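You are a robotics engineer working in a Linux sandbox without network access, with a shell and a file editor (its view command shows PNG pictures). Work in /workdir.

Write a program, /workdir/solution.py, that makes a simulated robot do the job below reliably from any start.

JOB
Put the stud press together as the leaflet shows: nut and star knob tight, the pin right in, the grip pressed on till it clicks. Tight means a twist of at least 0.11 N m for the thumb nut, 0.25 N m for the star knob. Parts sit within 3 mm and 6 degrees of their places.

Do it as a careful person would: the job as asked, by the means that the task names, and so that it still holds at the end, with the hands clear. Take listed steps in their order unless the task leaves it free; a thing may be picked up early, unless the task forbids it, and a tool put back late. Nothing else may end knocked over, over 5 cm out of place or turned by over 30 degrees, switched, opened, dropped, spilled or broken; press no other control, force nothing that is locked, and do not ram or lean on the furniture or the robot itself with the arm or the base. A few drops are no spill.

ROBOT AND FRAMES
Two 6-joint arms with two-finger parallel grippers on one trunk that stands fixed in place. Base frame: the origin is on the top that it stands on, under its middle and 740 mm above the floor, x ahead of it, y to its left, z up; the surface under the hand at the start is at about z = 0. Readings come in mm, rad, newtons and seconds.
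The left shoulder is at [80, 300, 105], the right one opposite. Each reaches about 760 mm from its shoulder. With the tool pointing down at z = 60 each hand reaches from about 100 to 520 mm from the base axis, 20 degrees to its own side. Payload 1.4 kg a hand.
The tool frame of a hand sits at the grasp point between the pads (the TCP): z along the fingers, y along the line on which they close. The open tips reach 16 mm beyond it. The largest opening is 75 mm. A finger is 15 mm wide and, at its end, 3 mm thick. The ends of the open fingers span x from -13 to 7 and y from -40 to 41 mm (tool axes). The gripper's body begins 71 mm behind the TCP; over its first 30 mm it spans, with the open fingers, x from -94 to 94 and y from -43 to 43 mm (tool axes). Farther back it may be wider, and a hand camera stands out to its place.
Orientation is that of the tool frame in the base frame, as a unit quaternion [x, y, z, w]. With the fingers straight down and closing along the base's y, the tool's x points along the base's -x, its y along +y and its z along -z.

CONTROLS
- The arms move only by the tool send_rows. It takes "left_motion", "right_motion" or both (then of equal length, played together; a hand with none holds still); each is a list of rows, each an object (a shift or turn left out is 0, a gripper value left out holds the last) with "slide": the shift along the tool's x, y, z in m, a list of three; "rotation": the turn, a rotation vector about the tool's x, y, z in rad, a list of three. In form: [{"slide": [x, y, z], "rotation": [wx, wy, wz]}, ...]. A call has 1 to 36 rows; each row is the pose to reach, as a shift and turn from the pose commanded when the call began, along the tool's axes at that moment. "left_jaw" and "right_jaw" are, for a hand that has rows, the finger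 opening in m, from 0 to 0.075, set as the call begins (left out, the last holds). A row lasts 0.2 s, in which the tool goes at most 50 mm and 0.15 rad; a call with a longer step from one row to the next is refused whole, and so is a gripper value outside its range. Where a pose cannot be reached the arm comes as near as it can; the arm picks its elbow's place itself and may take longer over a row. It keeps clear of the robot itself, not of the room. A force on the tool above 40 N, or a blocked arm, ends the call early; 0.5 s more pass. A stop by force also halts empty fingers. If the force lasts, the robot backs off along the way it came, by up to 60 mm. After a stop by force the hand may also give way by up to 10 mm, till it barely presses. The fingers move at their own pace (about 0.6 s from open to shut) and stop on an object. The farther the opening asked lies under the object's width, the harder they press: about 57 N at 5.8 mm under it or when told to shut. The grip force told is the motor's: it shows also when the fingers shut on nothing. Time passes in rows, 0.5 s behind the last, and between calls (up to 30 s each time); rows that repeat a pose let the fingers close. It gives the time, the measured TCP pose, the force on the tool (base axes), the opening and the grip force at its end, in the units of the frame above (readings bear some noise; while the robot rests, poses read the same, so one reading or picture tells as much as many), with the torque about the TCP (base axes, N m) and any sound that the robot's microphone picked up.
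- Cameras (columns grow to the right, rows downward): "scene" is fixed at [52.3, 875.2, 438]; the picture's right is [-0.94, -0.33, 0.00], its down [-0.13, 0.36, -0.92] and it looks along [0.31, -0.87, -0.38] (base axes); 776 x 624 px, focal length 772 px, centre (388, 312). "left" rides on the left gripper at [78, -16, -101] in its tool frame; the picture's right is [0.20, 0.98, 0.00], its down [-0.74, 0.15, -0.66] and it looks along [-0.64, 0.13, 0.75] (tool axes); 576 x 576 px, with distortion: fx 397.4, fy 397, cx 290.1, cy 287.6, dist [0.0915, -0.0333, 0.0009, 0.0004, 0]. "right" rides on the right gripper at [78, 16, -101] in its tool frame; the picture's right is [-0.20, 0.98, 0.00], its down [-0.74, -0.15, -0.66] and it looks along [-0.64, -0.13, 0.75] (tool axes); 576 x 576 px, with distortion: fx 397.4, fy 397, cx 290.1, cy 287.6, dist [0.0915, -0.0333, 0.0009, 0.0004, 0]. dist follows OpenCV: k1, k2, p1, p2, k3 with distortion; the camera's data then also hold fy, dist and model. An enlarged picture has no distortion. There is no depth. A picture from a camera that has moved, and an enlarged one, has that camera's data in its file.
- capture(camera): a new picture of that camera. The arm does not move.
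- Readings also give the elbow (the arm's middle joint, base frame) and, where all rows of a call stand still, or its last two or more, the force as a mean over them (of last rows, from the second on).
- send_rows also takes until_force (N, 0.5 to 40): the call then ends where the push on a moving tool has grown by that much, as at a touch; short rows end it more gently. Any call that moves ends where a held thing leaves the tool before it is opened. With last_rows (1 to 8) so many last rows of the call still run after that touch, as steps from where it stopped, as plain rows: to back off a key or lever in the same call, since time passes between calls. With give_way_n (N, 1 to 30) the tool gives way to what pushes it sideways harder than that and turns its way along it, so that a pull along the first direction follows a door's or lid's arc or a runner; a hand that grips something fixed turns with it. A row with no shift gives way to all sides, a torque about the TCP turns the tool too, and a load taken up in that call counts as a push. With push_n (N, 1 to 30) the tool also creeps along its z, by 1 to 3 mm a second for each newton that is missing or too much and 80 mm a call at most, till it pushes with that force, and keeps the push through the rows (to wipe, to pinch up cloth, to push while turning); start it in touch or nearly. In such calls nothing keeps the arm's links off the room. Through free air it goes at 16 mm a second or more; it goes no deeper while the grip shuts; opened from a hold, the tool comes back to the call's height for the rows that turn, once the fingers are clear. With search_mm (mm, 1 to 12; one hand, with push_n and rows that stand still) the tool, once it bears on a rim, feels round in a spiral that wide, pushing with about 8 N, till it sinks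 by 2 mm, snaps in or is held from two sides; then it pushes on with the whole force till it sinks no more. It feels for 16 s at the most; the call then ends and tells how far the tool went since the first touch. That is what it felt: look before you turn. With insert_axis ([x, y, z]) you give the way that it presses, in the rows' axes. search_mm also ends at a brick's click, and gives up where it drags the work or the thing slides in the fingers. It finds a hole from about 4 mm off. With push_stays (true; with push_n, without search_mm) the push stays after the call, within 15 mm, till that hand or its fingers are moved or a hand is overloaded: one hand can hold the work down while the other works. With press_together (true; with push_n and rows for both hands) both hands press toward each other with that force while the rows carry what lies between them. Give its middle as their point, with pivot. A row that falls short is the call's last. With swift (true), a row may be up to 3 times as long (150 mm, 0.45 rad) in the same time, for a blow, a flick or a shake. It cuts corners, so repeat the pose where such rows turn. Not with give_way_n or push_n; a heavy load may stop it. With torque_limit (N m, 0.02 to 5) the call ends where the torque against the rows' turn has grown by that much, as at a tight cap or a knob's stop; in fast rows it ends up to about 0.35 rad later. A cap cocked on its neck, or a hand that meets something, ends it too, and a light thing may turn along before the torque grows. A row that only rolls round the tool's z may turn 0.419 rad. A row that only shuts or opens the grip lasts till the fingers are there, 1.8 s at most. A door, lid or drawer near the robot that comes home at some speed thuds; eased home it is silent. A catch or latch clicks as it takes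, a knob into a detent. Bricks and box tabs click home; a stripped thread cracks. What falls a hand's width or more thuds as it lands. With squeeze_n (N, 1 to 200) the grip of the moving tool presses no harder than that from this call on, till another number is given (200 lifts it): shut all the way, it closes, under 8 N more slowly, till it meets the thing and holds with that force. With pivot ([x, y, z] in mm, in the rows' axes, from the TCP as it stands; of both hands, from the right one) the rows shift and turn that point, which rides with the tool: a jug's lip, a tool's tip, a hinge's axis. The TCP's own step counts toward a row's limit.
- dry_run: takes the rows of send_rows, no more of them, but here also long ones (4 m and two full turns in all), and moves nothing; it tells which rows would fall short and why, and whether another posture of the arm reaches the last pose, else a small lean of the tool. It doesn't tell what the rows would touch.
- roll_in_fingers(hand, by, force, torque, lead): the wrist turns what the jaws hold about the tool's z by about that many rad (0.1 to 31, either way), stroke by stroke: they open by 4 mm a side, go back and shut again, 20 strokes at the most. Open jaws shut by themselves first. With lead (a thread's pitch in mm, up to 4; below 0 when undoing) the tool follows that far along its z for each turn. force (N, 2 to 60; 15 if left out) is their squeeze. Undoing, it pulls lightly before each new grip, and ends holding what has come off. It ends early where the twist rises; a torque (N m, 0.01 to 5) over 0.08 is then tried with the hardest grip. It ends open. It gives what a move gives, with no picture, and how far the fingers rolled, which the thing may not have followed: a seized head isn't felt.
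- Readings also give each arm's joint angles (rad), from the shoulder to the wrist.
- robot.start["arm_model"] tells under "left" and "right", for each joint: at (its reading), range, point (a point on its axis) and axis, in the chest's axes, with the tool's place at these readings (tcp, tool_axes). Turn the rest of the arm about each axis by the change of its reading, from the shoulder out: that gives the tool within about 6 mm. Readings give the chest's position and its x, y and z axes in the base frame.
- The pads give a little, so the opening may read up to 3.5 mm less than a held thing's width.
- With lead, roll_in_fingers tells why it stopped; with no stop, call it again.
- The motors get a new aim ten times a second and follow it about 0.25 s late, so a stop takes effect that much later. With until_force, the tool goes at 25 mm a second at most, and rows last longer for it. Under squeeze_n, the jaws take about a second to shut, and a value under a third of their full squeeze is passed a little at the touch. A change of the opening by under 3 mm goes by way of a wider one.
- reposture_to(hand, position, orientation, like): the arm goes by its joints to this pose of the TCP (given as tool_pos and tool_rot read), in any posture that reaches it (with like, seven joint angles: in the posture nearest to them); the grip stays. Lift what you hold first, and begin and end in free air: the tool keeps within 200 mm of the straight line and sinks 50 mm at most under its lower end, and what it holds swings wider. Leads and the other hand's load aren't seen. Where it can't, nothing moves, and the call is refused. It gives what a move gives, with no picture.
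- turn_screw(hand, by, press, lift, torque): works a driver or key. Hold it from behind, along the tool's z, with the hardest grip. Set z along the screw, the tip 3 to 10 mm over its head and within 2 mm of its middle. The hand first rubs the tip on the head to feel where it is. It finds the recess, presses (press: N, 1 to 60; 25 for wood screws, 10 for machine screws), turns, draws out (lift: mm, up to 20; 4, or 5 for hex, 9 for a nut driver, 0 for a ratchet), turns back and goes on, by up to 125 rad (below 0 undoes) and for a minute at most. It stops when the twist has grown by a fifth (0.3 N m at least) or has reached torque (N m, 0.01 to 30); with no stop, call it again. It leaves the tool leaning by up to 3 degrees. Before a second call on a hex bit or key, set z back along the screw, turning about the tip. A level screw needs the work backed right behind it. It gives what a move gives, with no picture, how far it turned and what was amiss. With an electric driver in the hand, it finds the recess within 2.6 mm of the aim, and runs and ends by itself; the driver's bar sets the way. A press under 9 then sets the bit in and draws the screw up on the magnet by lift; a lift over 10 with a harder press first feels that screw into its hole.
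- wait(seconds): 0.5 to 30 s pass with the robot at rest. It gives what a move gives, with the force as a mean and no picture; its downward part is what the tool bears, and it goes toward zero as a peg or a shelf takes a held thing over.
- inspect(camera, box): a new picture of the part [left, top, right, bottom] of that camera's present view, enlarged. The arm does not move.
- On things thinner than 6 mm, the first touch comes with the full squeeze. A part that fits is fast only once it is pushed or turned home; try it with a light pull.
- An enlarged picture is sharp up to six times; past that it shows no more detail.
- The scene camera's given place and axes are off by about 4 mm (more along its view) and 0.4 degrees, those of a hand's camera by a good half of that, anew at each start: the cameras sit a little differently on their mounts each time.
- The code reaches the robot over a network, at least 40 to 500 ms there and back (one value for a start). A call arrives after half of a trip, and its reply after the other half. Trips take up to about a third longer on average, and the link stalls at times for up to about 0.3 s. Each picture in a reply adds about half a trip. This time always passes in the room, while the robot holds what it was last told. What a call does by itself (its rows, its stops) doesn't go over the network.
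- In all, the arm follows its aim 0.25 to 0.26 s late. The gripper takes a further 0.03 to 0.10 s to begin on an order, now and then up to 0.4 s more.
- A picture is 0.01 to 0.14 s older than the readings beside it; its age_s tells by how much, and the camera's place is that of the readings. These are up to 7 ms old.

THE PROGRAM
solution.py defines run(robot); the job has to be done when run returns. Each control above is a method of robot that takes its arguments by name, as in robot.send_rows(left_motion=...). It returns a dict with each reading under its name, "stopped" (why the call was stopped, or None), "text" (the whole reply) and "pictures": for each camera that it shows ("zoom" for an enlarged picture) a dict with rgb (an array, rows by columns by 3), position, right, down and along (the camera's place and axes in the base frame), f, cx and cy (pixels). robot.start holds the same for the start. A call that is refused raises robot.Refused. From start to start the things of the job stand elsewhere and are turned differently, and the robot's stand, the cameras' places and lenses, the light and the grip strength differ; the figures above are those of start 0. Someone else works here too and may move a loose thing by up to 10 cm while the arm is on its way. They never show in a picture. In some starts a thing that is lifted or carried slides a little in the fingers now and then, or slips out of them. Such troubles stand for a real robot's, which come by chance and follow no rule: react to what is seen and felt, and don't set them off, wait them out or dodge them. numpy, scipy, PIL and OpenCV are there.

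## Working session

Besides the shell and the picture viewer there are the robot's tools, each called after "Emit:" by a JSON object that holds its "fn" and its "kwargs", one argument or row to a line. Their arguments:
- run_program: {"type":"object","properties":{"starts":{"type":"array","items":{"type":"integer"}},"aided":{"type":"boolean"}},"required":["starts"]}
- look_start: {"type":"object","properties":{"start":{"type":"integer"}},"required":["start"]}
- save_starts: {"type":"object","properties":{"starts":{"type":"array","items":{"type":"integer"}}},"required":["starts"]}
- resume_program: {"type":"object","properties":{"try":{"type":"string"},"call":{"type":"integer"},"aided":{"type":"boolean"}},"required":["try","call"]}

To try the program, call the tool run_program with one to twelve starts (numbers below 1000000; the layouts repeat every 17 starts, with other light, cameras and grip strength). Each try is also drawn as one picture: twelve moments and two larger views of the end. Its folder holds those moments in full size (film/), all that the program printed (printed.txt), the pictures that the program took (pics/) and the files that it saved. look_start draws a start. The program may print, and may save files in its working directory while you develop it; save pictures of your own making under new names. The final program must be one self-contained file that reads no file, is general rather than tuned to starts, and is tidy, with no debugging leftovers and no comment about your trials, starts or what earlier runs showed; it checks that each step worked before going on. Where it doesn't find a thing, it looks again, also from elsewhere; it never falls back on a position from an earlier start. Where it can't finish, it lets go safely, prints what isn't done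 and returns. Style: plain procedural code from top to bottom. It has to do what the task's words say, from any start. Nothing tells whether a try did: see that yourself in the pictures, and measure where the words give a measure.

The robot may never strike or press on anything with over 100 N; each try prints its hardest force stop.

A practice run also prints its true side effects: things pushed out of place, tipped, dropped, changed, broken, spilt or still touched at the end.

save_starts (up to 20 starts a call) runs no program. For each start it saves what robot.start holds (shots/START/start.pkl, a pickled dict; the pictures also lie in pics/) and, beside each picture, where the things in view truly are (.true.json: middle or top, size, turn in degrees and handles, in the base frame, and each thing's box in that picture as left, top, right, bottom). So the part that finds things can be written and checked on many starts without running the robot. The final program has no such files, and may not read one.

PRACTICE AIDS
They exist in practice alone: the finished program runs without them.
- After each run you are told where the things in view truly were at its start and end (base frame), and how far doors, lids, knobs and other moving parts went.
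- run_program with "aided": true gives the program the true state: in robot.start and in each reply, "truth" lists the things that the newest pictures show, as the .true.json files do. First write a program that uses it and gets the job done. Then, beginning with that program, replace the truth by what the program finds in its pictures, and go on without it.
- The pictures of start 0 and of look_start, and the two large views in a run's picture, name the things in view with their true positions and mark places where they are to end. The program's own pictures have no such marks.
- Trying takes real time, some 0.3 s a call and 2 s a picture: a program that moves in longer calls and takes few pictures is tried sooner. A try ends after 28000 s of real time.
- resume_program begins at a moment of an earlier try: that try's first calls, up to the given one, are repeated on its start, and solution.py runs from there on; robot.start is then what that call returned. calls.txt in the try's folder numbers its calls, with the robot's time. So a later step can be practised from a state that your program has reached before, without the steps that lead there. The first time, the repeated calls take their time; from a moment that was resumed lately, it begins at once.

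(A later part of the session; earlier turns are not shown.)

```bash
cd /workdir && ls src && wc -l src/* && cat build.py && cat w/plan.py && cat w/L
```

```text
01_geometry.py
02_arm.py
03_motion.py
04_pictures.py
05_shapes.py
06_parts.py
07_fitting.py
08_travel.py
09_finding.py
10_looking.py
11_planning.py
12_handling.py
13_assembling.py
14_job.py
    89 src/01_geometry.py
   135 src/02_arm.py
   123 src/03_motion.py
   199 src/04_pictures.py
   124 src/05_shapes.py
   153 src/06_parts.py
   144 src/07_fitting.py
   148 src/08_travel.py
   224 src/09_finding.py
   158 src/10_looking.py
   175 src/11_planning.py
   156 src/12_handling.py
   361 src/13_assembling.py
    86 src/14_job.py
  2275 total
"""python build.py [dev|final] [extra files...]: joins src/*.py into solution.py (and w/lib.py for offline use)."""
import glob,sys,re
mode=sys.argv[1] if len(sys.argv)>1 else 'lib'
text='\n\n'.join(open(f).read() for f in sorted(glob.glob('/workdir/src/*.py')))
dev=text+'\n\n'+open('/workdir/w/devlog.py').read()
open('/workdir/w/lib.py','w').write(dev)
if mode=='dev':
    open('/workdir/solution.py','w').write(dev+''.join('\n\n'+open(f).read() for f in sys.argv[2:]))
if mode=='final':
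    open('/workdir/solution.py','w').write(''.join(l.replace('#FINAL ','') for l in text.splitlines(True) if '#DEV' not in l))
PLAN=['base',*STEPS]
PATIENCE=2
#!/bin/bash
# L run from-pattern to-pattern : log excerpt
sed -n "/$2/,/$3/p" /workdir/runs/$1*/log.txt | grep -v -e ' pic ' ${X:+-e "$X"} | tr -s ' ' | sed 's/\[ /[/g; s/ \]/]/g' | cut -c1-${W:-150}
```

```bash
cd /workdir && cat src/01_geometry.py src/02_arm.py src/03_motion.py
```

```text
"""Puts the stud press together.

The arms first calibrate themselves against the bench's pattern. Every part is then found by fitting its
shape to the hand cameras' pictures, picked up, measured again in the fingers, fitted and checked.
Lengths are in mm, angles in rad, poses are 4 x 4 matrices.
"""
from types import SimpleNamespace as Record

import cv2
import numpy as np
from scipy import ndimage
from scipy.linalg import block_diag
from scipy.sparse.csgraph import dijkstra
from scipy.spatial import ConvexHull, cKDTree
from scipy.spatial.distance import cdist
from scipy.spatial.transform import Rotation

HANDS = ("left", "right")
OTHER = {"left": "right", "right": "left"}
SIDE = {"left": 1.0, "right": -1.0}
X, Y, Z = np.eye(3)
DEG = np.pi / 180
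RANDOM = np.random.default_rng(0)


class Trouble(Exception):
    """Something did not go as planned; the step is then begun anew."""


# ---------------------------------------------------------------- geometry

def norm(v):
    return np.sqrt(np.sum(np.square(v), axis=-1))


def unit(v):
    return np.asarray(v, float) / np.maximum(norm(v), 1e-12)[..., None]


def rot(vector):
    """Rotation matrices from rotation vectors."""
    return Rotation.from_rotvec(np.reshape(vector, (-1, 3))).as_matrix().reshape(*np.shape(vector), 3)


def rotvec(matrix):
    return Rotation.from_matrix(matrix[..., :3, :3]).as_rotvec()


def pose(place=(0, 0, 0), axes=np.eye(3)):
    place, axes = np.asarray(place, float), np.asarray(axes, float)
    result = np.zeros(np.broadcast_shapes(place.shape[:-1], axes.shape[:-2]) + (4, 4))
    result[..., :3, :3], result[..., :3, 3], result[..., 3, 3] = axes, place, 1
    return result


def turn(axis, angle):
    """Poses that turn about an axis through the origin."""
    return pose(axes=rot(np.multiply.outer(angle, axis)))


def inverse(frame):
    axes = np.swapaxes(frame[..., :3, :3], -1, -2)
    return pose(-(axes @ frame[..., :3, 3:])[..., 0], axes)


def apply(frame, points):
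    """Points of a frame (or of many frames) in its parent's axes."""
    points = np.asarray(points, float)
    if points.ndim == 1:
        return frame[..., :3, :3] @ points + frame[..., :3, 3]
    return points @ np.swapaxes(frame[..., :3, :3], -1, -2) + frame[..., None, :3, 3]


def shifted(frame, shift):
    return pose(shift) @ frame


def nudged(frame, step):
    """The frame shifted by step[:3] and turned about its own origin by step[3:], in its parent's axes."""
    return pose(frame[..., :3, 3] + step[..., :3], rot(step[..., 3:]) @ frame[..., :3, :3])


def difference(goal, frame):
    """The step that nudges the frame to the goal."""
    return np.concatenate([(goal - frame)[..., :3, 3], rotvec(goal @ inverse(frame))], axis=-1)


def angle_between(a, b):
    return np.arccos(np.clip(np.sum(unit(a) * unit(b), axis=-1), -1, 1))
# ---------------------------------------------------------------- the arms' geometry

SHOULDER_OUT, SHOULDER_UP, UPPER_ARM, FOREARM, WRIST_LINK = 20.0, 105.0, 264.0, 252.3, 74.1
WRIST_TO_TCP = np.array([44.05, 0.0, 166.2])
JOINT_LOW = np.array([-2.4, -1.536, 0.12, -1.295, -1.45, -2.059])
JOINT_HIGH = np.array([2.4, 2.059, 2.814, 1.776, 1.45, 2.059])
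PARK = np.array([0, -0.7, 1.66, 1.54, 0, 0])
PLAY = np.array([0.11, 0.06, 0.1, 0.11, 0.09, 0.0]) * DEG
STIFFNESS = np.array([75, 75, 75, 9.7, 10, 9.7])

# An arm's errors: shift and turn of its foot, joint offsets, shift and turn of its camera, sag per N m.
FOOT, OFFSETS, MOUNT, SAG = slice(0, 6), slice(6, 12), slice(12, 18), slice(18, 22)
ERROR_USUAL = np.r_[0, 0, 0, 0, -1.0, np.zeros(13), 0.05, 0.07, 0.23, 0.87] * DEG
ERROR_SPREAD = np.r_[10, 10, 3, np.array([0.3, 0.5, 0.5, 0.3, 1, 1, 3, 3, 3]) * DEG,
                     1.5, 1.5, 2.0, np.array([0.2, 0.2, 0.2, 0.015, 0.02, 0.05, 0.1]) * DEG]


def chain(joints):
    """Tool pose and the points shoulder, elbow, wrist, wrist centre, in the frame of the arm's foot."""
    joints = np.asarray(joints, float)
    pitch = np.cumsum(joints[..., 1:4], axis=-1)
    links = np.array([UPPER_ARM, FOREARM, WRIST_LINK])
    zero = np.zeros(joints.shape[:-1] + (1,))
    out = SHOULDER_OUT + np.concatenate([zero, np.cumsum(links * np.sin(pitch), axis=-1)], axis=-1)
    up = SHOULDER_UP + np.concatenate([zero, np.cumsum(links * np.cos(pitch), axis=-1)], axis=-1)
    points = np.stack([out * np.cos(joints[..., :1]), out * np.sin(joints[..., :1]), up], axis=-1)
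    axes = (rot(joints[..., :1] * Z) @ rot(pitch[..., 2:] * Y)
            @ rot(joints[..., 4:5] * X) @ rot(joints[..., 5:] * Z))
    return pose(points[..., 3, :] + axes @ WRIST_TO_TCP, axes), points


def wrapped(angle):
    return (angle + np.pi) % (2 * np.pi) - np.pi


def unchain(tool):
    """Joint angles for tool poses in the frame of the arm's foot; out of reach, the elbow comes out straight."""
    axes = tool[..., :3, :3]
    centre = tool[..., :3, 3] - axes @ WRIST_TO_TCP
    turret = np.arctan2(centre[..., 1], centre[..., 0])
    local = rot(-turret[..., None] * Z) @ axes
    pitch = np.arctan2(local[..., 0, 2], local[..., 2, 2])
    sway = -np.arcsin(np.clip(local[..., 1, 2], -1, 1))
    roll = np.arctan2(local[..., 1, 0], local[..., 1, 1])
    out = np.hypot(centre[..., 0], centre[..., 1]) - SHOULDER_OUT - WRIST_LINK * np.sin(pitch)
    up = centre[..., 2] - SHOULDER_UP - WRIST_LINK * np.cos(pitch)
    elbow = np.arccos(np.clip((out ** 2 + up ** 2 - UPPER_ARM ** 2 - FOREARM ** 2) / (2 * UPPER_ARM * FOREARM), -1, 1))
    shoulder = np.arctan2(out, up) - np.arctan2(FOREARM * np.sin(elbow), UPPER_ARM + FOREARM * np.cos(elbow))
    return np.stack([turret, shoulder, elbow, wrapped(pitch - shoulder - elbow), sway, roll], axis=-1)


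def joint_errors(errors, joints):
    """How far the joints truly stand from their readings: their offsets, and play and sag under the arm's weight."""
    upright = np.array(joints, float)
    upright[..., 0] = 0
    tool, points = chain(upright)
    hand = apply(tool, [-44.0, 0.0, -100.0])
    shoulder, elbow, wrist, centre = np.moveaxis(points[..., 0], -1, 0)
    at_wrist = 0.8 * (centre - wrist) + 0.7 * (hand[..., 0] - wrist)
    at_elbow = at_wrist + 2.0 * (wrist - elbow)
    at_shoulder = at_elbow + 3.2 * (elbow - shoulder)
    sideways = -0.7 * hand[..., 1] * np.cos(upright[..., 1:4].sum(axis=-1))
    result = np.zeros_like(upright) + errors[OFFSETS]
    load = 9.8e-3 * np.stack([at_shoulder, at_elbow, at_wrist, sideways], axis=-1)
    result[..., 1:5] += errors[SAG] * load + PLAY[1:5] * np.tanh(load / [0.6, 0.3, 0.05, 0.05])
    return result


def true_chain(arm, joints, errors=None):
    """Where the tool and the arm's joints truly are at these joint readings."""
    errors = arm.errors if errors is None else errors
    foot = nudged(arm.foot, errors[FOOT])
    tool, points = chain(joints + joint_errors(errors, joints))
    return foot @ tool, apply(foot, points)


def joints_for(arm, tool):
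    """The joint readings at which the tool truly has these poses."""
    joints = unchain(inverse(nudged(arm.foot, arm.errors[FOOT])) @ tool)
    return joints - joint_errors(arm.errors, joints - joint_errors(arm.errors, joints))


def joint_room(joints):
    """How far the joint nearest to one of its ends is from it."""
    return np.minimum(joints - JOINT_LOW, JOINT_HIGH - joints).min(axis=-1)


def yielding(joints, point, force):
    """How far the soft joints trail their command while the hand exerts a force at a point of the tool's frame."""
    places = apply(chain(joints[..., None, :] + 1e-3 * np.eye(7, 6, -1))[0], point)
    return (places[..., 1:, :] - places[..., :1, :]) @ force / STIFFNESS


def camera_pose(arm, joints, errors=None):
    errors = arm.errors if errors is None else errors
    return true_chain(arm, joints, errors)[0] @ nudged(arm.mount, errors[MOUNT])


def told_tool(reply, hand):
    return pose(reply[hand + "_tool_pos"], Rotation.from_quat(reply[hand + "_tool_rot"]).as_matrix())


def told_camera(picture):
    axes = np.array([picture["right"], picture["down"], picture["along"]]).T
    return pose(picture["position"], Rotation.from_matrix(axes).as_matrix())


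def new_arm(start, hand):
    """An arm: aim is the pose that it was last told, meant the joint readings that this was to bring about."""
    foot = pose(np.r_[start["arm_model"][hand]["point"][0][:2], 0])
    joints = unchain(inverse(foot) @ told_tool(start, hand))
    mount = inverse(told_tool(start, hand)) @ told_camera(start["pictures"][hand])
    return Record(name=hand, foot=foot, mount=mount, errors=ERROR_USUAL.copy(), joints=joints, motors=joints,
                  aim=told_tool(start, hand), meant=joints, trim=np.zeros(6), bias=np.zeros(6), run_up=None,
                  tool=None, force=np.zeros(3), torque=np.zeros(3), gap=75.0,
                  holds=None, grasp=None, width=0.0, stays=False, booked=[], reserved=[], came=[PARK])


def note_joints(arm, joints):
    arm.joints, arm.tool = joints, true_chain(arm, joints)[0]
    if arm.holds:
        arm.holds.pose = arm.tool @ arm.grasp


def take_readings(cell, reply):
    """Notes what a reply tells of both arms. The turret trails its motor by its play."""
    for arm in cell.arms.values():
        arm.motors = unchain(inverse(arm.foot) @ told_tool(reply, arm.name))
        turret, *rest = arm.motors + arm.bias
        note_joints(arm, np.r_[np.clip(arm.joints[0], turret - PLAY[0], turret + PLAY[0]), rest])
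        arm.force = np.array(reply.get(arm.name + "_mean force", reply[arm.name + "_ft_force"]))
        arm.torque = np.array(reply[arm.name + "_torque"])
        arm.gap = reply[arm.name + "_finger_gap"]
        arm.squeeze = reply[arm.name + "_grip_force"]  #DEV
    return reply
# ---------------------------------------------------------------- moving

RUN_UP = np.array([0.6, 1.0, 1.0, 0.8, 0.7, 0.7]) * DEG


def told_pose(arm, joints):
    """The tool pose that the robot reads, and is to be told, at these joint readings."""
    return arm.foot @ chain(joints)[0]


def send(cell, arm, aims, jaw=None, **options):
    """Rows through these told poses, in as many calls as it takes. Tells whether a torque limit ended them.

    Any other stop is trouble, and so is a lost part.
    """
    if jaw is not None:
        options[arm.name + "_jaw"] = float(np.clip(jaw, 0, 75)) / 1000
    for first in range(0, len(aims), 36):
        steps = inverse(arm.aim) @ np.array(aims[first:first + 36])
        rows = [{"slide": (step[:3, 3] / 1000).tolist(), "rotation": rotvec(step).tolist()} for step in steps]
        reply = take_readings(cell, cell.robot.send_rows(**{arm.name + "_motion": rows}, **options))
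        arm.aim = np.array(aims[first + len(rows) - 1])
        cell.clicked |= "click" in reply["text"]
        if reply["stopped"] or "out of reach" in reply["text"]:
            log('STOP', arm.name, reply["stopped"], arm.force, reply["text"][-200:] if not reply["stopped"] else '')  #DEV
            arm.aim, arm.meant = told_tool(reply, arm.name), arm.joints
        record(arm)  #DEV
        for each in cell.arms.values():
            if each.holds and each.gap < 0.1 * each.width:
                lost, each.holds, each.stays = each.holds, None, False
                lost.pose, lost.fitted = None, False
                raise Trouble(f"the {lost.name} slipped out of the fingers")
        if reply["stopped"] and "torque_limit" in options and norm(arm.force) < 20:
            return "left the tool" not in reply["stopped"]
        if reply["stopped"] or "leant on" in reply["text"]:
            arm.trim = np.zeros(6)
            raise Trouble(f"the {arm.name} arm met something: {reply['stopped']}")
    return False


def line(start, goal, pace):
    """Poses along the straight way, so many mm a row at the most."""
    step = difference(goal, start)
    count = int(max(norm(step[:3]) / pace, norm(step[3:]) / min(0.12, pace / 60))) + 1
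    return nudged(start, np.outer(np.arange(1, count + 1) / count, step))


def trace(cell, arm, joints, push=np.zeros(3), **options):
    """Goes through these joint readings, a row each, bearing the load and pushing with it or with the fingertips."""
    lead = arm.trim + yielding(joints, arm.grasp[:3, 3] if arm.holds else 12 * Z, push)
    if arm.holds:
        lead += yielding(joints, apply(arm.grasp, arm.holds.shape.middle), arm.holds.weight * Z)
    aims, arm.meant = told_pose(arm, np.clip(joints + lead, JOINT_LOW, JOINT_HIGH)), joints[-1]
    arm.joints = [arm.joints, *joints[abs(joints[:, 0] - joints[-1, 0]) > 0.45 * DEG]][-1]
    return send(cell, arm, [*line(arm.aim, aims[0], 6.0), *aims[1:], aims[-1], aims[-1]], **options)


def recentre(arm):
    """In free air an empty hand's command lies where the tool is read to be; mends the bookkeeping where it has drifted."""
    off = difference(told_pose(arm, arm.motors), arm.aim)
    share = np.repeat([1 if norm(off[:3]) > 4 else 0.2, 1 if norm(off[3:]) > 1.5 * DEG else 0.15], 3)
    arm.aim = nudged(arm.aim, off * share)


def swing(cell, arm, goal, **options):
    """Takes all joints to these readings together, starting and ending gently."""
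    joints, arm.trim = np.linspace(arm.joints, goal, 400), np.zeros(6)
    way = told_pose(arm, joints)
    strides, pace = inverse(way[:-1]) @ way[1:], 25.0 if arm.holds else 38.0
    effort = np.r_[0, np.cumsum(np.maximum(norm(strides[:, :3, 3]) / pace, norm(rotvec(strides)) / 0.12))]
    count = int(effort[-1]) + 3
    speed = np.minimum(1, np.minimum(np.arange(1, count + 1), np.arange(count, 0, -1)) / 3)
    marks = np.searchsorted(effort, np.cumsum(speed)[:-1] / speed.sum() * effort[-1])
    trace(cell, arm, joints[[*marks, -1, -1]], **options)
    if not arm.holds and norm(arm.force) < 6:
        recentre(arm)


def slide(cell, arm, goal, pace=6.0, **options):
    """Goes straight to a true tool pose."""
    trace(cell, arm, joints_for(arm, line(true_chain(arm, arm.meant)[0], goal, pace)), **options)


def run_up(arm, goal, way):
    """Rows of joint offsets that come in along the way with every joint in motion, so that friction and play repeat."""
    here = joints_for(arm, goal)
    rate = joints_for(arm, shifted(goal, way)) - here
    extra = np.sign(rate) * np.maximum(RUN_UP - abs(10 * rate), 0)
    dip = max(((goal - true_chain(arm, here + extra)[0]) @ arm.grasp)[:3, 3] @ way, 0)
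    far = rate * (10 + dip)
    return np.array([far, far, far + extra, far + extra, *np.outer([10, 7.5, 5, 2.5, 0], rate)])


def settle(cell, arm, goal, within, tries=4):
    """Goes to a true tool pose in free air, and takes out what the soft joints leave at the TCP or a held part's tip."""
    tip = arm.grasp if arm.holds else np.eye(4)
    for _ in range(tries):
        slide(cell, arm, goal)
        miss = difference(goal @ tip, arm.tool @ tip)
        log('    settle', miss[:3], miss[3:] / DEG)  #DEV
        if norm(miss[:3]) < within and norm(miss[3:]) < (0.5 + within) * DEG:
            break
        correct(arm, goal, 0.8)


def correct(arm, goal, share):
    """Lets the command lead by a share of what the tool misses a pose by. Friction alone never calls for much."""
    arm.trim = arm.trim + share * (joints_for(arm, goal) - arm.joints)
    if np.any(abs(arm.trim) > [0.04, 0.05, 0.05, 0.12, 0.12, 0.12]):
        arm.trim = np.zeros(6)
        raise Trouble(f"something is in the {arm.name} hand's way")


def jaws(cell, arm, opening, squeeze=200.0):
    """Sets the fingers and waits till they are there."""
    send(cell, arm, [arm.aim] * (6 if opening == 0 else 3), opening, squeeze_n=float(squeeze))


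def let_go(cell, arm, gap):
    """Takes the strain off the hand and opens the fingers."""
    arm.holds, arm.stays, arm.trim = None, False, np.zeros(6)
    trace(cell, arm, arm.motors[None])
    jaws(cell, arm, gap)
```

```bash
cd /workdir && cat src/04_pictures.py src/05_shapes.py src/06_parts.py
```

```text
# ---------------------------------------------------------------- pictures

def project(view, points):
    """Pixel positions (column, row) of points."""
    local = (points - view.pose[:3, 3]) @ view.pose[:3, :3]
    depth = np.maximum(local[..., 2], 1.0)
    x, y = local[..., 0] / depth, local[..., 1] / depth
    if view.dist is not None:
        k1, k2, p1, p2 = view.dist[:4]
        r2 = np.minimum(x * x + y * y, 1.5)
        gain = 1 + r2 * (k1 + k2 * r2)
        x, y = (x * gain + 2 * p1 * x * y + p2 * (r2 + 2 * x * x),
                y * gain + 2 * p2 * x * y + p1 * (r2 + 2 * y * y))
    return np.stack([x, y], axis=-1) * view.focal + view.centre


def sight_lines(view, pixels):
    """Directions, in the camera's axes, in which pixels look."""
    flat = (np.asarray(pixels, float).reshape(-1, 2) - view.centre) / view.focal
    if view.dist is not None:
        flat = cv2.undistortPoints(flat[:, None], np.eye(3), view.dist)[:, 0]
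    return np.c_[flat, np.ones(len(flat))]


def meet_level(camera, lines, height=0.0):
    """Where sight lines meet a level plane."""
    ways = (camera[..., :3, :3] @ lines[..., None])[..., 0]
    return camera[..., :3, 3] + ways * ((height - camera[..., 2, 3]) / ways[..., 2])[..., None]


def sample(image, pixels, outside=0.0):
    """The image's values at pixel positions, given in rows and columns of positions."""
    return cv2.remap(image, pixels.astype(np.float32), None, cv2.INTER_LINEAR,
                     borderMode=cv2.BORDER_CONSTANT, borderValue=(outside,) * 3)


def new_view(picture, camera):
    dist = picture.get("dist")
    return Record(camera=camera, rgb=np.ascontiguousarray(picture["rgb"], np.uint8), pose=told_camera(picture),
                  focal=np.array([picture["f"], picture.get("fy", picture["f"])]),
                  centre=np.array([picture["cx"], picture["cy"]]) - 0.5,
                  dist=None if dist is None else np.array(dist, float), joints=None, gap=None,
                  screens=[], shades=None, colours=None)


def hand_view(arm, picture):
    """A hand camera's picture with the camera's true pose. The camera's told place also tells the readings' bias."""
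    view = new_view(picture, arm.name)
    bias = 0.75 * (unchain(inverse(arm.foot) @ view.pose @ inverse(arm.mount)) - arm.motors)
    note_joints(arm, arm.joints + bias - arm.bias)
    arm.bias, view.joints, view.gap, view.pose = bias, arm.joints, arm.gap, camera_pose(arm, arm.joints)
    return view


def tints(rgb, blur):
    """Log red over green, log blue over green and log brightness of each pixel."""
    logs = np.log(cv2.GaussianBlur(rgb.astype(np.float32), (0, 0), blur) + 4)
    return np.dstack([logs[..., 0] - logs[..., 1], logs[..., 2] - logs[..., 1], logs.mean(axis=2)])


def bench_tint(views):
    """The bench's tint in one camera: the commonest greenish one in its pictures."""
    found = np.concatenate([tints(view.rgb[::3, ::3], 1.0).reshape(-1, 3) for view in views])
    found = found[(found[:, 2] > 3.9) & (found[:, 0] < -0.03) & (found[:, 0] + found[:, 1] < -0.3), :2]
    tint = np.median(found, axis=0)
    for reach in (0.15, 0.08, 0.05):
        tint = found[norm(found - tint) < reach].mean(axis=0)
    return tint


# ---------------------------------------------------------------- calibration against the bench's pattern

MAP_CORNER, MAP_SIZE = np.array([-60.0, -560.0]), np.array([760, 1120])


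def bench_map(cell, view, scale):
    """The bench's pattern in a view as if seen from straight above, and where it is valid."""
    x, y = np.meshgrid(*[MAP_CORNER[i] + np.arange(0, MAP_SIZE[i], 4) + 2 - scale / 2 for i in (0, 1)])
    ground = np.dstack([x, y, np.zeros_like(x)])
    size = tuple(int(n) for n in MAP_SIZE // scale)
    pixels = cv2.resize(project(view, ground).astype(np.float32), size)
    steep = cv2.resize((norm(ground - view.pose[:3, 3]) < 2 * view.pose[2, 3]).astype(np.uint8), size)
    tint = tints(view.rgb, 1.5)
    bench = ((norm(tint[..., :2] - cell.bench[view.camera]) < 0.09) & (tint[..., 2] > 3.7)).astype(np.uint8)
    bench = cv2.erode(cv2.morphologyEx(bench, cv2.MORPH_CLOSE, np.ones((3, 3))), np.ones((11, 11)))
    valid = cv2.erode(sample(bench, pixels) * steep, np.ones((3, 3))).astype(np.float32)
    flat = sample(tints(view.rgb, 0.5 * scale)[..., 2], pixels) * valid
    fine, coarse = [cv2.GaussianBlur(flat, (0, 0), blur) / (cv2.GaussianBlur(valid, (0, 0), blur) + 1e-6)
                    for blur in (0.7, 3.5)]
    return np.clip(fine - coarse, -0.05, 0.05) * valid, valid


def find_patch(patch, area):
    """How far from the area's middle the patch lies in it, or None."""
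    scores = cv2.matchTemplate(area, patch, cv2.TM_CCOEFF_NORMED)
    _, best, _, (i, j) = cv2.minMaxLoc(scores)
    if best < 0.42 or min(i, j) < 1 or max(i, j) > len(scores) - 2:
        return None
    before, after = np.array([scores[j, i - 1], scores[j - 1, i]]), np.array([scores[j, i + 1], scores[j + 1, i]])
    return np.array([i, j]) - len(scores) // 2 + 0.5 * (before - after) / np.minimum(before + after - 2 * best, -1e-6)


def shared_spots(cell, views, scale, reach):
    """Spots of the bench that several views show: for each sighting its spot, its view and its sight line."""
    half, step = 14, 24 // scale
    maps, cover = [], []
    for view in views:
        pattern, valid = bench_map(cell, view, scale)
        maps.append(pattern)
        cover.append(cv2.blur(valid, (2 * half, 2 * half))[::step, ::step].copy())
    cover, rim = np.array(cover), half + reach
    eyes = np.array([view.pose[:3, 3] for view in views])
    sightings = []
    for spot, (j, i) in enumerate(np.argwhere((cover > 0.8).sum(axis=0) > 1)):
        x, y = i * step, j * step
        if min(x, y, maps[0].shape[1] - x, maps[0].shape[0] - y) < rim:
            continue
        place = np.r_[MAP_CORNER + scale * np.array([x, y]), 0]
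        first, *rest = sorted(np.flatnonzero(cover[:, j, i] > 0.8), key=lambda k: norm(eyes[k] - place))
        patch = maps[first][y - half:y + half, x - half:x + half]
        shifts = [(k, find_patch(patch, maps[k][y - rim:y + rim, x - rim:x + rim])) for k in rest]
        found = [(spot, k, *(place + scale * np.r_[shift, 0])) for k, shift in shifts if shift is not None]
        if found:
            sightings += [(spot, first, *place)] + found
    sightings = np.array(sightings).reshape(-1, 5)
    owners, lines = sightings[:, 1].astype(int), np.zeros((len(sightings), 3))
    for k in np.unique(owners):
        lines[owners == k] = sight_lines(views[k], project(views[k], sightings[owners == k, 2:]))
    return np.unique(sightings[:, 0], return_inverse=True)[1], owners, lines


def view_poses(cell, views, errors):
    poses = np.zeros((len(views), 4, 4))
    for hand, own in zip(HANDS, errors.reshape(2, -1)):
        mine = [k for k, view in enumerate(views) if view.camera == hand]
        poses[mine] = camera_pose(cell.arms[hand], np.array([views[k].joints for k in mine]), own)
    return poses


def pull_on_views(poses, places, sightings, slack):
    """The normal equations for nudging the views, the spots' places solved out, and each sighting's miss in pixels."""
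    spots, owners, lines = sightings
    ways, axes = places[spots] - poses[owners, :3, 3], np.swapaxes(poses[owners, :3, :3], 1, 2)
    local = (axes @ ways[..., None])[..., 0]
    flat = local[:, :2] / local[:, 2:]
    miss = 400 * (flat - lines[:, :2])
    gain = 1 / (1 + (norm(miss) / slack) ** 2) / (0.2 + slack)
    slope = (axes[:, :2] - flat[..., None] * axes[:, 2:]) * (400 * gain / local[:, 2])[:, None, None]
    terms = np.concatenate([-slope, np.cross(slope, ways[:, None]), (gain[:, None] * miss)[..., None], slope[..., :2]], axis=2)
    products = np.swapaxes(terms, 1, 2) @ terms
    by_view, by_spot = np.zeros((len(poses), 9, 9)), np.zeros((len(places), 9, 9))
    np.add.at(by_view, owners, products)
    np.add.at(by_spot, spots, products)
    whiten = np.linalg.cholesky(np.linalg.inv(by_spot[:, 7:, 7:] + 1e-9 * np.eye(2)))
    coupling = np.zeros((len(poses), 6, len(places), 2))
    coupling[owners, :, spots] = products[:, :6, 7:] @ whiten[spots]
    coupling = coupling.reshape(6 * len(poses), -1)
    return (block_diag(*by_view[:, :6, :6]) - coupling @ coupling.T,
            coupling @ (by_spot[:, 6:7, 7:] @ whiten).ravel() - by_view[:, :6, 6].ravel(), norm(miss))


def fit_errors(cell, views, sightings, slacks):
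    """Fits both arms' errors so that all sightings of a spot meet. Gives the share of them that then do."""
    spots, owners, lines = sightings
    usual, spread = np.tile(ERROR_USUAL, 2), np.tile(ERROR_SPREAD, 2)
    state = (np.concatenate([cell.arms[hand].errors for hand in HANDS]) - usual) / spread
    noise, noise_spread = np.zeros((len(views), 6)), np.repeat([0.25, 0.06 * DEG], 3)
    weights = np.full(len(spots), 1e-6)
    weights[np.unique(spots, return_index=True)[1]] = 1
    for slack in slacks:
        exact = view_poses(cell, views, usual + spread * state)
        poses = nudged(exact, noise * noise_spread)
        met = meet_level(poses[owners], lines)
        places = np.stack([np.bincount(spots, weights * met[:, i]) / np.bincount(spots, weights) for i in range(3)], axis=1)
        stiffness, pull, misses = pull_on_views(poses, places, sightings, slack)
        weights = 1 / (1 + (misses / slack) ** 2) ** 2
        slopes = [difference(view_poses(cell, views, usual + spread * (state + 1e-3 * step)), exact).ravel() * 1e3
                  for step in np.eye(len(state))]
        slopes = np.r_[slopes, np.diag(np.tile(noise_spread, len(views)))]
        step = np.linalg.solve(slopes @ stiffness @ slopes.T + np.eye(len(slopes)), slopes @ pull - np.r_[state, noise.ravel()])
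        state, noise = state + step[:len(state)], noise + step[len(state):].reshape(-1, 6)
    for hand, own in zip(HANDS, (usual + spread * state).reshape(2, -1)):
        cell.arms[hand].errors = own
    for view, camera in zip(views, nudged(view_poses(cell, views, usual + spread * state), noise * noise_spread)):
        view.pose = camera
    log('calib', len(spots), np.median(misses), np.mean(misses < 1), noise.std(), abs(state).max(), abs(state).argmax())  #DEV
    return np.mean(misses < 1)


def calibrate(cell, views):
    """Finds the arms' errors, coarsely first. Tells whether the views then agree."""
    for hand in HANDS:
        cell.bench[hand] = bench_tint([view for view in views if view.camera == hand])
    for scale, reach, slacks in ((2, 28, (40, 25, 15, 10, 6, 4, 3, 2)), (2, 10, (6, 3, 2, 1)), (1, 4, (1.5, 0.7, 0.4))):
        sightings = shared_spots(cell, views, scale, reach)
        if len(sightings[0]) < 100:
            return False
        meeting = fit_errors(cell, views, sightings, slacks)
    return meeting > 0.7 and len(sightings[0]) > 20 * len(views)
# ---------------------------------------------------------------- shapes, made of convex solids

def arc(centre, radius, first=0.0, last=360.0, count=36):
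    angles = np.linspace(first, last, count + 1) * DEG
    return np.asarray(centre, float) + radius * np.c_[np.cos(angles), np.sin(angles)]


def prism(outline, low, high, axis=2):
    """Corners of an outline drawn out along an axis."""
    return np.concatenate([np.insert(np.asarray(outline, float), axis, level, axis=1) for level in (low, high)])


def box(xs, ys, zs):
    return np.array([(x, y, z) for x in xs for y in ys for z in zs], float)


def lathe(profile, centre=(0, 0), axis=2):
    """Corners of a turned solid, from (radius, level) pairs."""
    return np.concatenate([np.insert(arc(centre, radius)[:-1], axis, level, axis=1) for radius, level in profile])


def rim(outline, level, facing, axis=2):
    """A closed line on a face, such as a hole's rim, with the way that the face looks."""
    return np.insert(np.asarray(outline, float), axis, level, axis=1), facing * np.eye(3)[axis]


def new_solid(corners):
    hull = ConvexHull(corners)
    middle = (corners.min(axis=0) + corners.max(axis=0)) / 2
    return Record(hull=hull, corners=corners[hull.vertices], planes=np.unique(hull.equations.round(4), axis=0),
                  middle=middle, radius=norm(corners - middle).max())


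def distance_to(solids, points, reach=np.inf):
    """About how far points lie outside the solids (below zero: inside); beyond the reach it is not worked out."""
    result = np.full(points.shape[:-1], reach)
    for solid in solids:
        near = norm(points - solid.middle) < solid.radius + reach
        if near.any():
            depth = (points[near] @ solid.planes[:, :3].T + solid.planes[:, 3]).max(axis=-1)
            result[near] = np.minimum(result[near], depth)
    return result


def skin(solids, spacing):
    """Points spread evenly over the solids' outer faces."""
    faces = np.concatenate([solid.hull.points[solid.hull.simplices] for solid in solids])
    areas = norm(np.cross(faces[:, 1] - faces[:, 0], faces[:, 2] - faces[:, 0])) / 2
    faces = np.repeat(faces, np.ceil(5 * areas / spacing ** 2).astype(int), axis=0)
    points = np.sum(faces * RANDOM.dirichlet([0.7] * 3, len(faces))[..., None], axis=1)
    points = points[np.unique(np.floor(points / spacing) @ [1, 1e3, 1e6], return_index=True)[1]]
    return points[distance_to(solids, points, 1.0) > -0.1]


def covering_balls(solids, slack):
    """Rows of centre and radius of balls that cover the solids and stand out by no more than slack(centres)."""
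    outside = skin(solids, 2.0)
    outside = outside[RANDOM.random(len(outside)) < 6 / slack(outside) ** 2]
    centres = outside[RANDOM.integers(len(outside), size=4000)]
    centres = centres + RANDOM.normal(size=centres.shape) * (slack(centres) * RANDOM.uniform(0.3, 3, len(centres)))[:, None]
    depth = -distance_to(solids, centres)
    balls = np.c_[centres, depth + slack(centres)][depth > 0]
    covers, chosen = cdist(balls[:, :3], outside) < balls[:, 3:], []
    while covers.any():
        chosen.append(covers.sum(axis=1).argmax())
        covers = covers[:, ~covers[chosen[-1]]]
    return balls[chosen]


def edge_points(a, b, one, two, spacing):
    """Rows of: a point on an edge, the edge's direction, its two faces' normals, the length that it stands for."""
    lengths = norm(b - a)
    counts = np.ceil(lengths / spacing).astype(int)
    edge = np.repeat(np.arange(len(a)), counts)
    share = (np.arange(len(edge)) - np.repeat(np.cumsum(counts) - counts, counts) + 0.5) / counts[edge]
    return np.c_[a[edge] + (b - a)[edge] * share[:, None], unit(b - a)[edge], one[edge], two[edge],
                 lengths[edge] / counts[edge]]


def new_shape(pieces, rims=(), spacing=1.5, slack=lambda centres: np.full(len(centres), 3.0), wire=None):
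    """A shape with the points on its edges that a picture may show, points in, on and round it, and covering balls."""
    solids = [new_solid(np.asarray(piece, float)) for piece in pieces]
    edges = []
    for solid in solids:
        hull, normals = solid.hull, solid.hull.equations[:, :3]
        face, corner = np.nonzero(hull.neighbors > np.arange(len(normals))[:, None])
        bent = np.sum(normals[face] * normals[hull.neighbors[face, corner]], axis=1) < 0.9999
        face, corner = face[bent], corner[bent]
        ends = [hull.points[hull.simplices[face, (corner + k) % 3]] for k in (1, 2)]
        rows = edge_points(*ends, normals[face], normals[hull.neighbors[face, corner]], spacing)
        out = unit(rows[:, 6:9] + rows[:, 9:12])
        around = [rows[:, :3] + 0.25 * (out * np.cos(a) + np.cross(rows[:, 3:6], out) * np.sin(a))
                  for a in (np.arange(24) + 0.5) * 15 * DEG]
        filled, own = [(distance_to(group, np.array(around), 1.0) < 0.005).sum(axis=0) for group in (solids, [solid])]
        edges.append(rows[(filled == own) | ((abs(filled - 12) > 1) & (filled < 22))])
    for points, normal in rims:
        normals = np.tile(normal, (len(points), 1))
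        edges.append(edge_points(points, np.roll(points, -1, axis=0), normals, normals, spacing))
    edges = np.concatenate(edges)
    bend = np.sum(edges[:, 6:9] * edges[:, 9:12], axis=1)
    corners = np.concatenate([solid.corners for solid in solids])
    low, high = corners.min(axis=0), corners.max(axis=0)
    cloud = RANDOM.uniform(low - 7, high + 7, (12000, 3))
    depth = distance_to(solids, cloud)
    return Record(solids=solids, edges=edges, sharp=(bend < 0.8) | (bend > 0.99995), corners=corners,
                  bounds=box(*zip(low, high)), middle=cloud[depth < 0].mean(axis=0), radius=norm(high - low) / 2,
                  core=cloud[depth < -0.5][:250], halo=cloud[(depth > 2) & (depth < 7)][:350],
                  skin=skin(solids, spacing + 0.5), balls=covering_balls(solids, slack), wire=wire)


def hidden(solids, eye, points):
    """Which points lie behind one of the solids, seen from the eye."""
    result = np.zeros(len(points), bool)
    lengths = norm(eye - points)
    ways = (eye - points) / lengths[:, None]
    for solid in solids:
        near = np.flatnonzero(~result & (norm(np.cross(solid.middle - points, ways)) < solid.radius))
        height = points[near] @ solid.planes[:, :3].T + solid.planes[:, 3] + 0.12
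        climb = ways[near] @ solid.planes[:, :3].T
        crossing = -height / np.where(abs(climb) < 1e-9, 1e-9, climb)
        enters = np.where(climb <= -1e-9, crossing, 0).max(axis=1, initial=0)
        leaves = np.where(climb > -1e-9, crossing, np.inf).min(axis=1, initial=np.inf)
        result[near] = enters < np.minimum(leaves, lengths[near])
    return result
# ---------------------------------------------------------------- the hands, the press and its parts
# The press's frame: on the bench under the column, x toward the die, z up.

BED, SHOULDER, HEAD_HEIGHT = 24.0, 105.0, 40.0
STUD_X, PIVOT_X, BORE_X, PIVOT_Z = 43.2, 52.2, 88.0, 83.2


def hand_shapes():
    """A finger with its pad in the plane y = 0, the gripper's body, and the camera on its stalk in its own frame."""
    tip = box((-3, 6), (0, 2.5), [16])
    knuckle = box((-26, 6.5), (0, 5.5), [-8])
    root = np.r_[box((-62, 7.5), (0, 19), [-41]), box((-62, 7.5), (0, 27), (-58, -64))]
    finger = [np.r_[tip, knuckle], np.r_[knuckle, root], box((-94, -62), (0, 27), (-64, -46))]
    body = [box((-94, 8), (-43, 43), (-84, -60)), lathe([(29, -84), (29, -197)], (-44, 0)),
            box((-94, -70), (-15, 15), (-110, -84))]
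    camera = [box((-11, 11), (-11, 11), (-24, -2)), np.r_[box((-4, 4), [0], (-17, -9)), box((-4, 4), [85], (52, 64))]]

    def slack(centres):
        return np.minimum(1.2 + 0.085 * (16 - centres[:, 2]), 8.0)

    return {"finger": new_shape(finger, slack=slack),
            "thumb": new_shape([piece * [1, -1, 1] for piece in finger], slack=slack),
            "palm": new_shape(body, spacing=4.0, slack=slack),
            "camera": new_shape(camera, spacing=4.0, slack=lambda centres: np.full(len(centres), 7.0))}


def star_lobes():
    lobe = np.r_[[(0, 0), (10.35, -7.52)], arc((15.4, 0), 4.5, -68, 68, 8), [(10.35, 7.52)]]
    return [apply(turn(Z, 72 * DEG * k), prism(lobe, 13.2, 24.5)) for k in range(5)]


def coil():
    """The spring's wire: points along its middle line, and its radius."""
    heights = np.interp(np.linspace(0, 6, 217), [0, 1, 5, 6], [1.1, 3.3, 22.7, 24.9])
    points = np.c_[arc((0, 0), 8.2, 0, 6 * 360, 216), heights]
    return Record(edges=edge_points(points[:-1], points[1:], points, points, 2.0), radius=1.07)


def press_shapes():
    bed = np.r_[arc((-28, 28), 12, 87, 180, 8), arc((-28, -28), 12, 180, 273, 8),
                arc((94, -3.1), 30.2, -87, 0, 9), arc((94, 3.1), 30.2, 0, 87, 9)]
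    beam = np.r_[arc((-15.6, 12), 6, 90, 180, 5), arc((-15.6, -12), 6, 180, 270, 5), arc((BORE_X, 0), 18, -90, 90, 16)]
    cheek = np.r_[[(PIVOT_X - 15.7, 39.2), (PIVOT_X + 15.7, 39.2)], arc((PIVOT_X, PIVOT_Z), 12.6, 0, 180, 16)]
    bar = np.r_[arc((0, 0), 10.8, 90, 270, 16), [(119.5, -6.6), (119.5, 6.8)]]
    square = 10.8 * np.array([(1, 1), (1, -1), (-1, -1), (-1, 1)])
    return {
        "base": new_shape(
            [prism(bed, 0, 23.3), box((-16.3, 16.3), (-15.7, 15.7), (23.3, 103.8)),
             box((-9.8, 9.8), (-9.8, 9.8), (103.8, 143.2)), lathe([(3.9, 143.2), (3.9, 153.8), (2.9, 154.8)]),
             lathe([(2.9, 23.3), (2.9, 36.2), (2.1, 37)], (STUD_X, 0)),
             box((-60, -40), (-11.8, 11.8), (0, 6.2)), box((122, 143.8), (-11.8, 11.8), (0, 6.2)),
             box((28, 57), (13.7, 15.7), (23.3, 25.9)), box((28, 57), (-15.7, -13.7), (23.3, 25.9))],
            [rim(arc((BORE_X, 0), 5.5), 23.4, 1)], 2.5),
        "die": new_shape([lathe([(4.3, 0), (5, 0.8), (5, 10)]), lathe([(10, 10), (10, 20.9), (8.8, 22)])],
                         [rim(arc((0, 0), 6.5), 22, 1)]),
        "guide": new_shape([box((-17.8, 18.2), (-12.9, 12.9), (0, 3.8)), box((18.2, 21.9), (-25.9, 25.9), (0, 20))],
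                           [rim(arc((0, 0), 3.7), 3.8, 1), rim(arc((0, 0), 3.7), 0, -1)]),
        "nut": new_shape([lathe([(5.9, 0), (5.9, 14)]), lathe([(10.2, 14), (10.2, 24)])],
                         [rim(arc((0, 0), 3), 24, 1), rim(arc((0, 0), 3), 0, -1)]),
        "head": new_shape(
            [prism(beam, 0.4, 39.2), prism(cheek, 4.8, 12.3, 1), prism(cheek, -12.3, -4.8, 1)],
            [rim(outline, level, facing) for level, facing in ((0.3, -1), (39.7, 1))
             for outline in (arc((BORE_X, 0), 6.6), square)]
            + [rim(arc((PIVOT_X, PIVOT_Z), 4.4), 12.3 * side, side, 1) for side in (1, -1)], 2.0),
        "knob": new_shape([lathe([(12.9, 0), (12.9, 8)]), lathe([(9, 8), (9, 13.2)])] + star_lobes()),
        "spring": new_shape([lathe([(9.2, 0.4), (9.2, 25.6)])],
                            [rim(arc((0, 0), 7.3), 25.6, 1), rim(arc((0, 0), 7.3), 0.4, -1)], wire=coil()),
        "ram": new_shape([lathe([(5, 0), (5.95, 1), (5.95, 100)]), lathe([(11.4, 100), (11.4, 107), (10.5, 108)])]),
        "lever": new_shape(
            [prism(bar, -3.8, 3.8, 1), prism([(20.5, -9), (32.2, -15.8), (40, -15.8), (52, -8.7)], -3.8, 3.8, 1),
             lathe([(8.9, 119.5), (8.9, 124.5)], axis=0), lathe([(5.95, 124.5), (5.95, 158), (4.5, 160)], axis=0)],
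            [rim(arc((0, 0), 4.4), 3.8 * side, side, 1) for side in (1, -1)], 2.0),
        "pin": new_shape([lathe([(3, 0), (3.95, 1.5), (3.95, 31)]), lathe([(7.5, 31), (7.5, 42), (6.5, 43)])]),
        "grip": new_shape([lathe([(10.7, 0), (10.7, 75), (8.5, 79), (5, 80)])], [rim(arc((0, 0), 6.2), 0, -1)]),
        "block": new_shape([box((-68, 68), (-25, 25), (0, 35.8))], spacing=3.0),
        "rest": new_shape([box((-24, 24), (-8.5, 3), (0, 4))]
                          + [box((24 * side, 40 * side), ys, zs) for side in (1, -1)
                             for ys, zs in (((-45, 46), (0, 11.7)), ((15.5, 18.5), (11.7, 16.5)), ((44, 47), (11.7, 16.5)))],
                          spacing=2.5),
    }


UNSEEN, BENCH, GREY, RED, WOOD, BRASS, BLUE = range(7)
ROUND = 24

# Each thing's colour, how many turns about its z leave it the same, and how high its holder may lift it.
THINGS = {"base": (RED, 1, 0), "head": (RED, 1, 0), "block": (WOOD, 2, 0), "rest": (WOOD, 1, 0),
          "lever": (GREY, 1, 9), "grip": (GREY, ROUND, 11.5), "ram": (GREY, ROUND, 4), "knob": (GREY, 5, 0),
          "guide": (GREY, 1, 0), "spring": (BLUE, ROUND, 0), "nut": (BRASS, ROUND, 0), "die": (BRASS, ROUND, 26),
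          "pin": (BRASS, ROUND, 6)}

WEIGHTS = {"head": 4.7, "lever": 1.7, "ram": 1.0, "guide": 0.6, "spring": 0.05}

# Where a part may be pinched: the point between the pads, the line on which they close, its width there, a cost.
PINCHES = {
    "die": [((0, 0, 17), X, 20, 0), ((0, 0, 4.5), X, 10, 3)],
    "guide": [((20, 0, 13), X, 4, 0), ((20, 0, 12), Y, 52, 0.6)],
    "nut": [((0, 0, 20), X, 20.4, 0), ((0, 0, 5.5), X, 12, 3)],
    "head": [((50, 0, 72), Y, 24.6, 0), ((47, 0, 24), Y, 36, 0.5), ((20, 0, 20), Z, 40, 2)],
    "knob": [((1.4, 0, 19), X, 37, 0), ((0, 0, 4), X, 26, 3)],
    "spring": [((0, 0, 16), X, 18.4, 0)],
    "ram": [((0, 0, 104), X, 22.8, 0), ((0, 0, 60), X, 12, 0)],
    "lever": [((x, 0, 0), Y, 8, abs(x - 68) / 35) for x in (25, 65, 85, 105)]
             + [((x, 0, 0), Z, 21.6 - x / 14.5, abs(x - 70) / 40) for x in (64, 76, 100)],
    "pin": [((0, 0, 37.5), X, 15, 0), ((0, 0, 40), X, 15, 0.6), ((0, 0, 14), X, 8, 1)],
    "grip": [((0, 0, z), X, 21.4, abs(z - 44) / 40) for z in (18, 40, 48, 62)],
}

# Where on the pad, in the tool's frame, a pinch may lie; near the tip it holds less steadily.
PAD_SPOTS = [((0, 0, 10.5), 0.7), ((-3, 0, 4.5), 0.2), ((-7, 0, -2), 0.0)]


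def upright(down):
    """The turn that brings a direction to point straight down."""
    axis = np.cross(down, -Z)
    return pose(axes=rot(unit(axis if norm(axis) > 1e-6 else X) * angle_between(down, -Z)))


def resting_poses(shape, symmetry):
    """The ways in which a shape can lie on a level surface, its middle over the origin."""
    planes, found = new_solid(shape.corners).planes, []
    for *down, offset in planes[np.argsort(planes[:, 2])]:
        down = np.array(down)
        height = -offset - down @ shape.middle
        steady = np.max(planes[:, :3] @ (shape.middle + height * down) + planes[:, 3]) < 0.002
        alike = apply(turn(Z, np.arange(symmetry) * 2 * np.pi / symmetry), down)
        if steady and all(angle_between(alike, -place[2, :3]).min() > 12 * DEG for place in found):
            found.append(pose(Z * height) @ upright(down) @ pose(-shape.middle))
    return found


def possible_grasps(shapes, name):
    """All the ways to hold a part: its poses in the tool's frame, with the width between the pads and a cost."""
    found = []
    for point, closing, width, cost in PINCHES.get(name, []):
        for spot, extra in PAD_SPOTS:
            for side in (1,) if THINGS[name][1] == ROUND else (1, -1):
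                for angle in np.arange(0, 360, 15) * DEG:
                    grasp = pose(spot) @ turn(Y, angle) @ turn(X, np.pi / 2) @ upright(side * closing) @ pose(-np.array(point))
                    points = apply(grasp, shapes[name].skin[::3])
                    if (distance_to(shapes["palm"].solids, points, 6.0).min() > 5 and distance_to(
                            shapes["finger"].solids, np.c_[points[:, 0], abs(points[:, 1]) - width / 2 - 1, points[:, 2]], 1.0).min() > 0):
                        found.append((grasp, width, cost + extra))
    return Record(**{key: np.array([row[k] for row in found]) for k, key in enumerate(("poses", "widths", "costs"))})


def new_thing(shapes, name):
    shape, (colour, symmetry, lift) = shapes[name], THINGS[name]
    rests = resting_poses(shape, symmetry)
    return Record(name=name, shape=shape, colour=colour, lift=lift, weight=WEIGHTS.get(name, 0.3),
                  turns=turn(Z, np.arange(symmetry) * 2 * np.pi / symmetry), grasps=possible_grasps(shapes, name),
                  rests=rests[:1] if name in ("base", "block", "rest") else rests, pairs=None,
                  pose=None, spin=np.eye(4), match=0.7, checked=False, handled=False, fitted=False, failures=0)
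```

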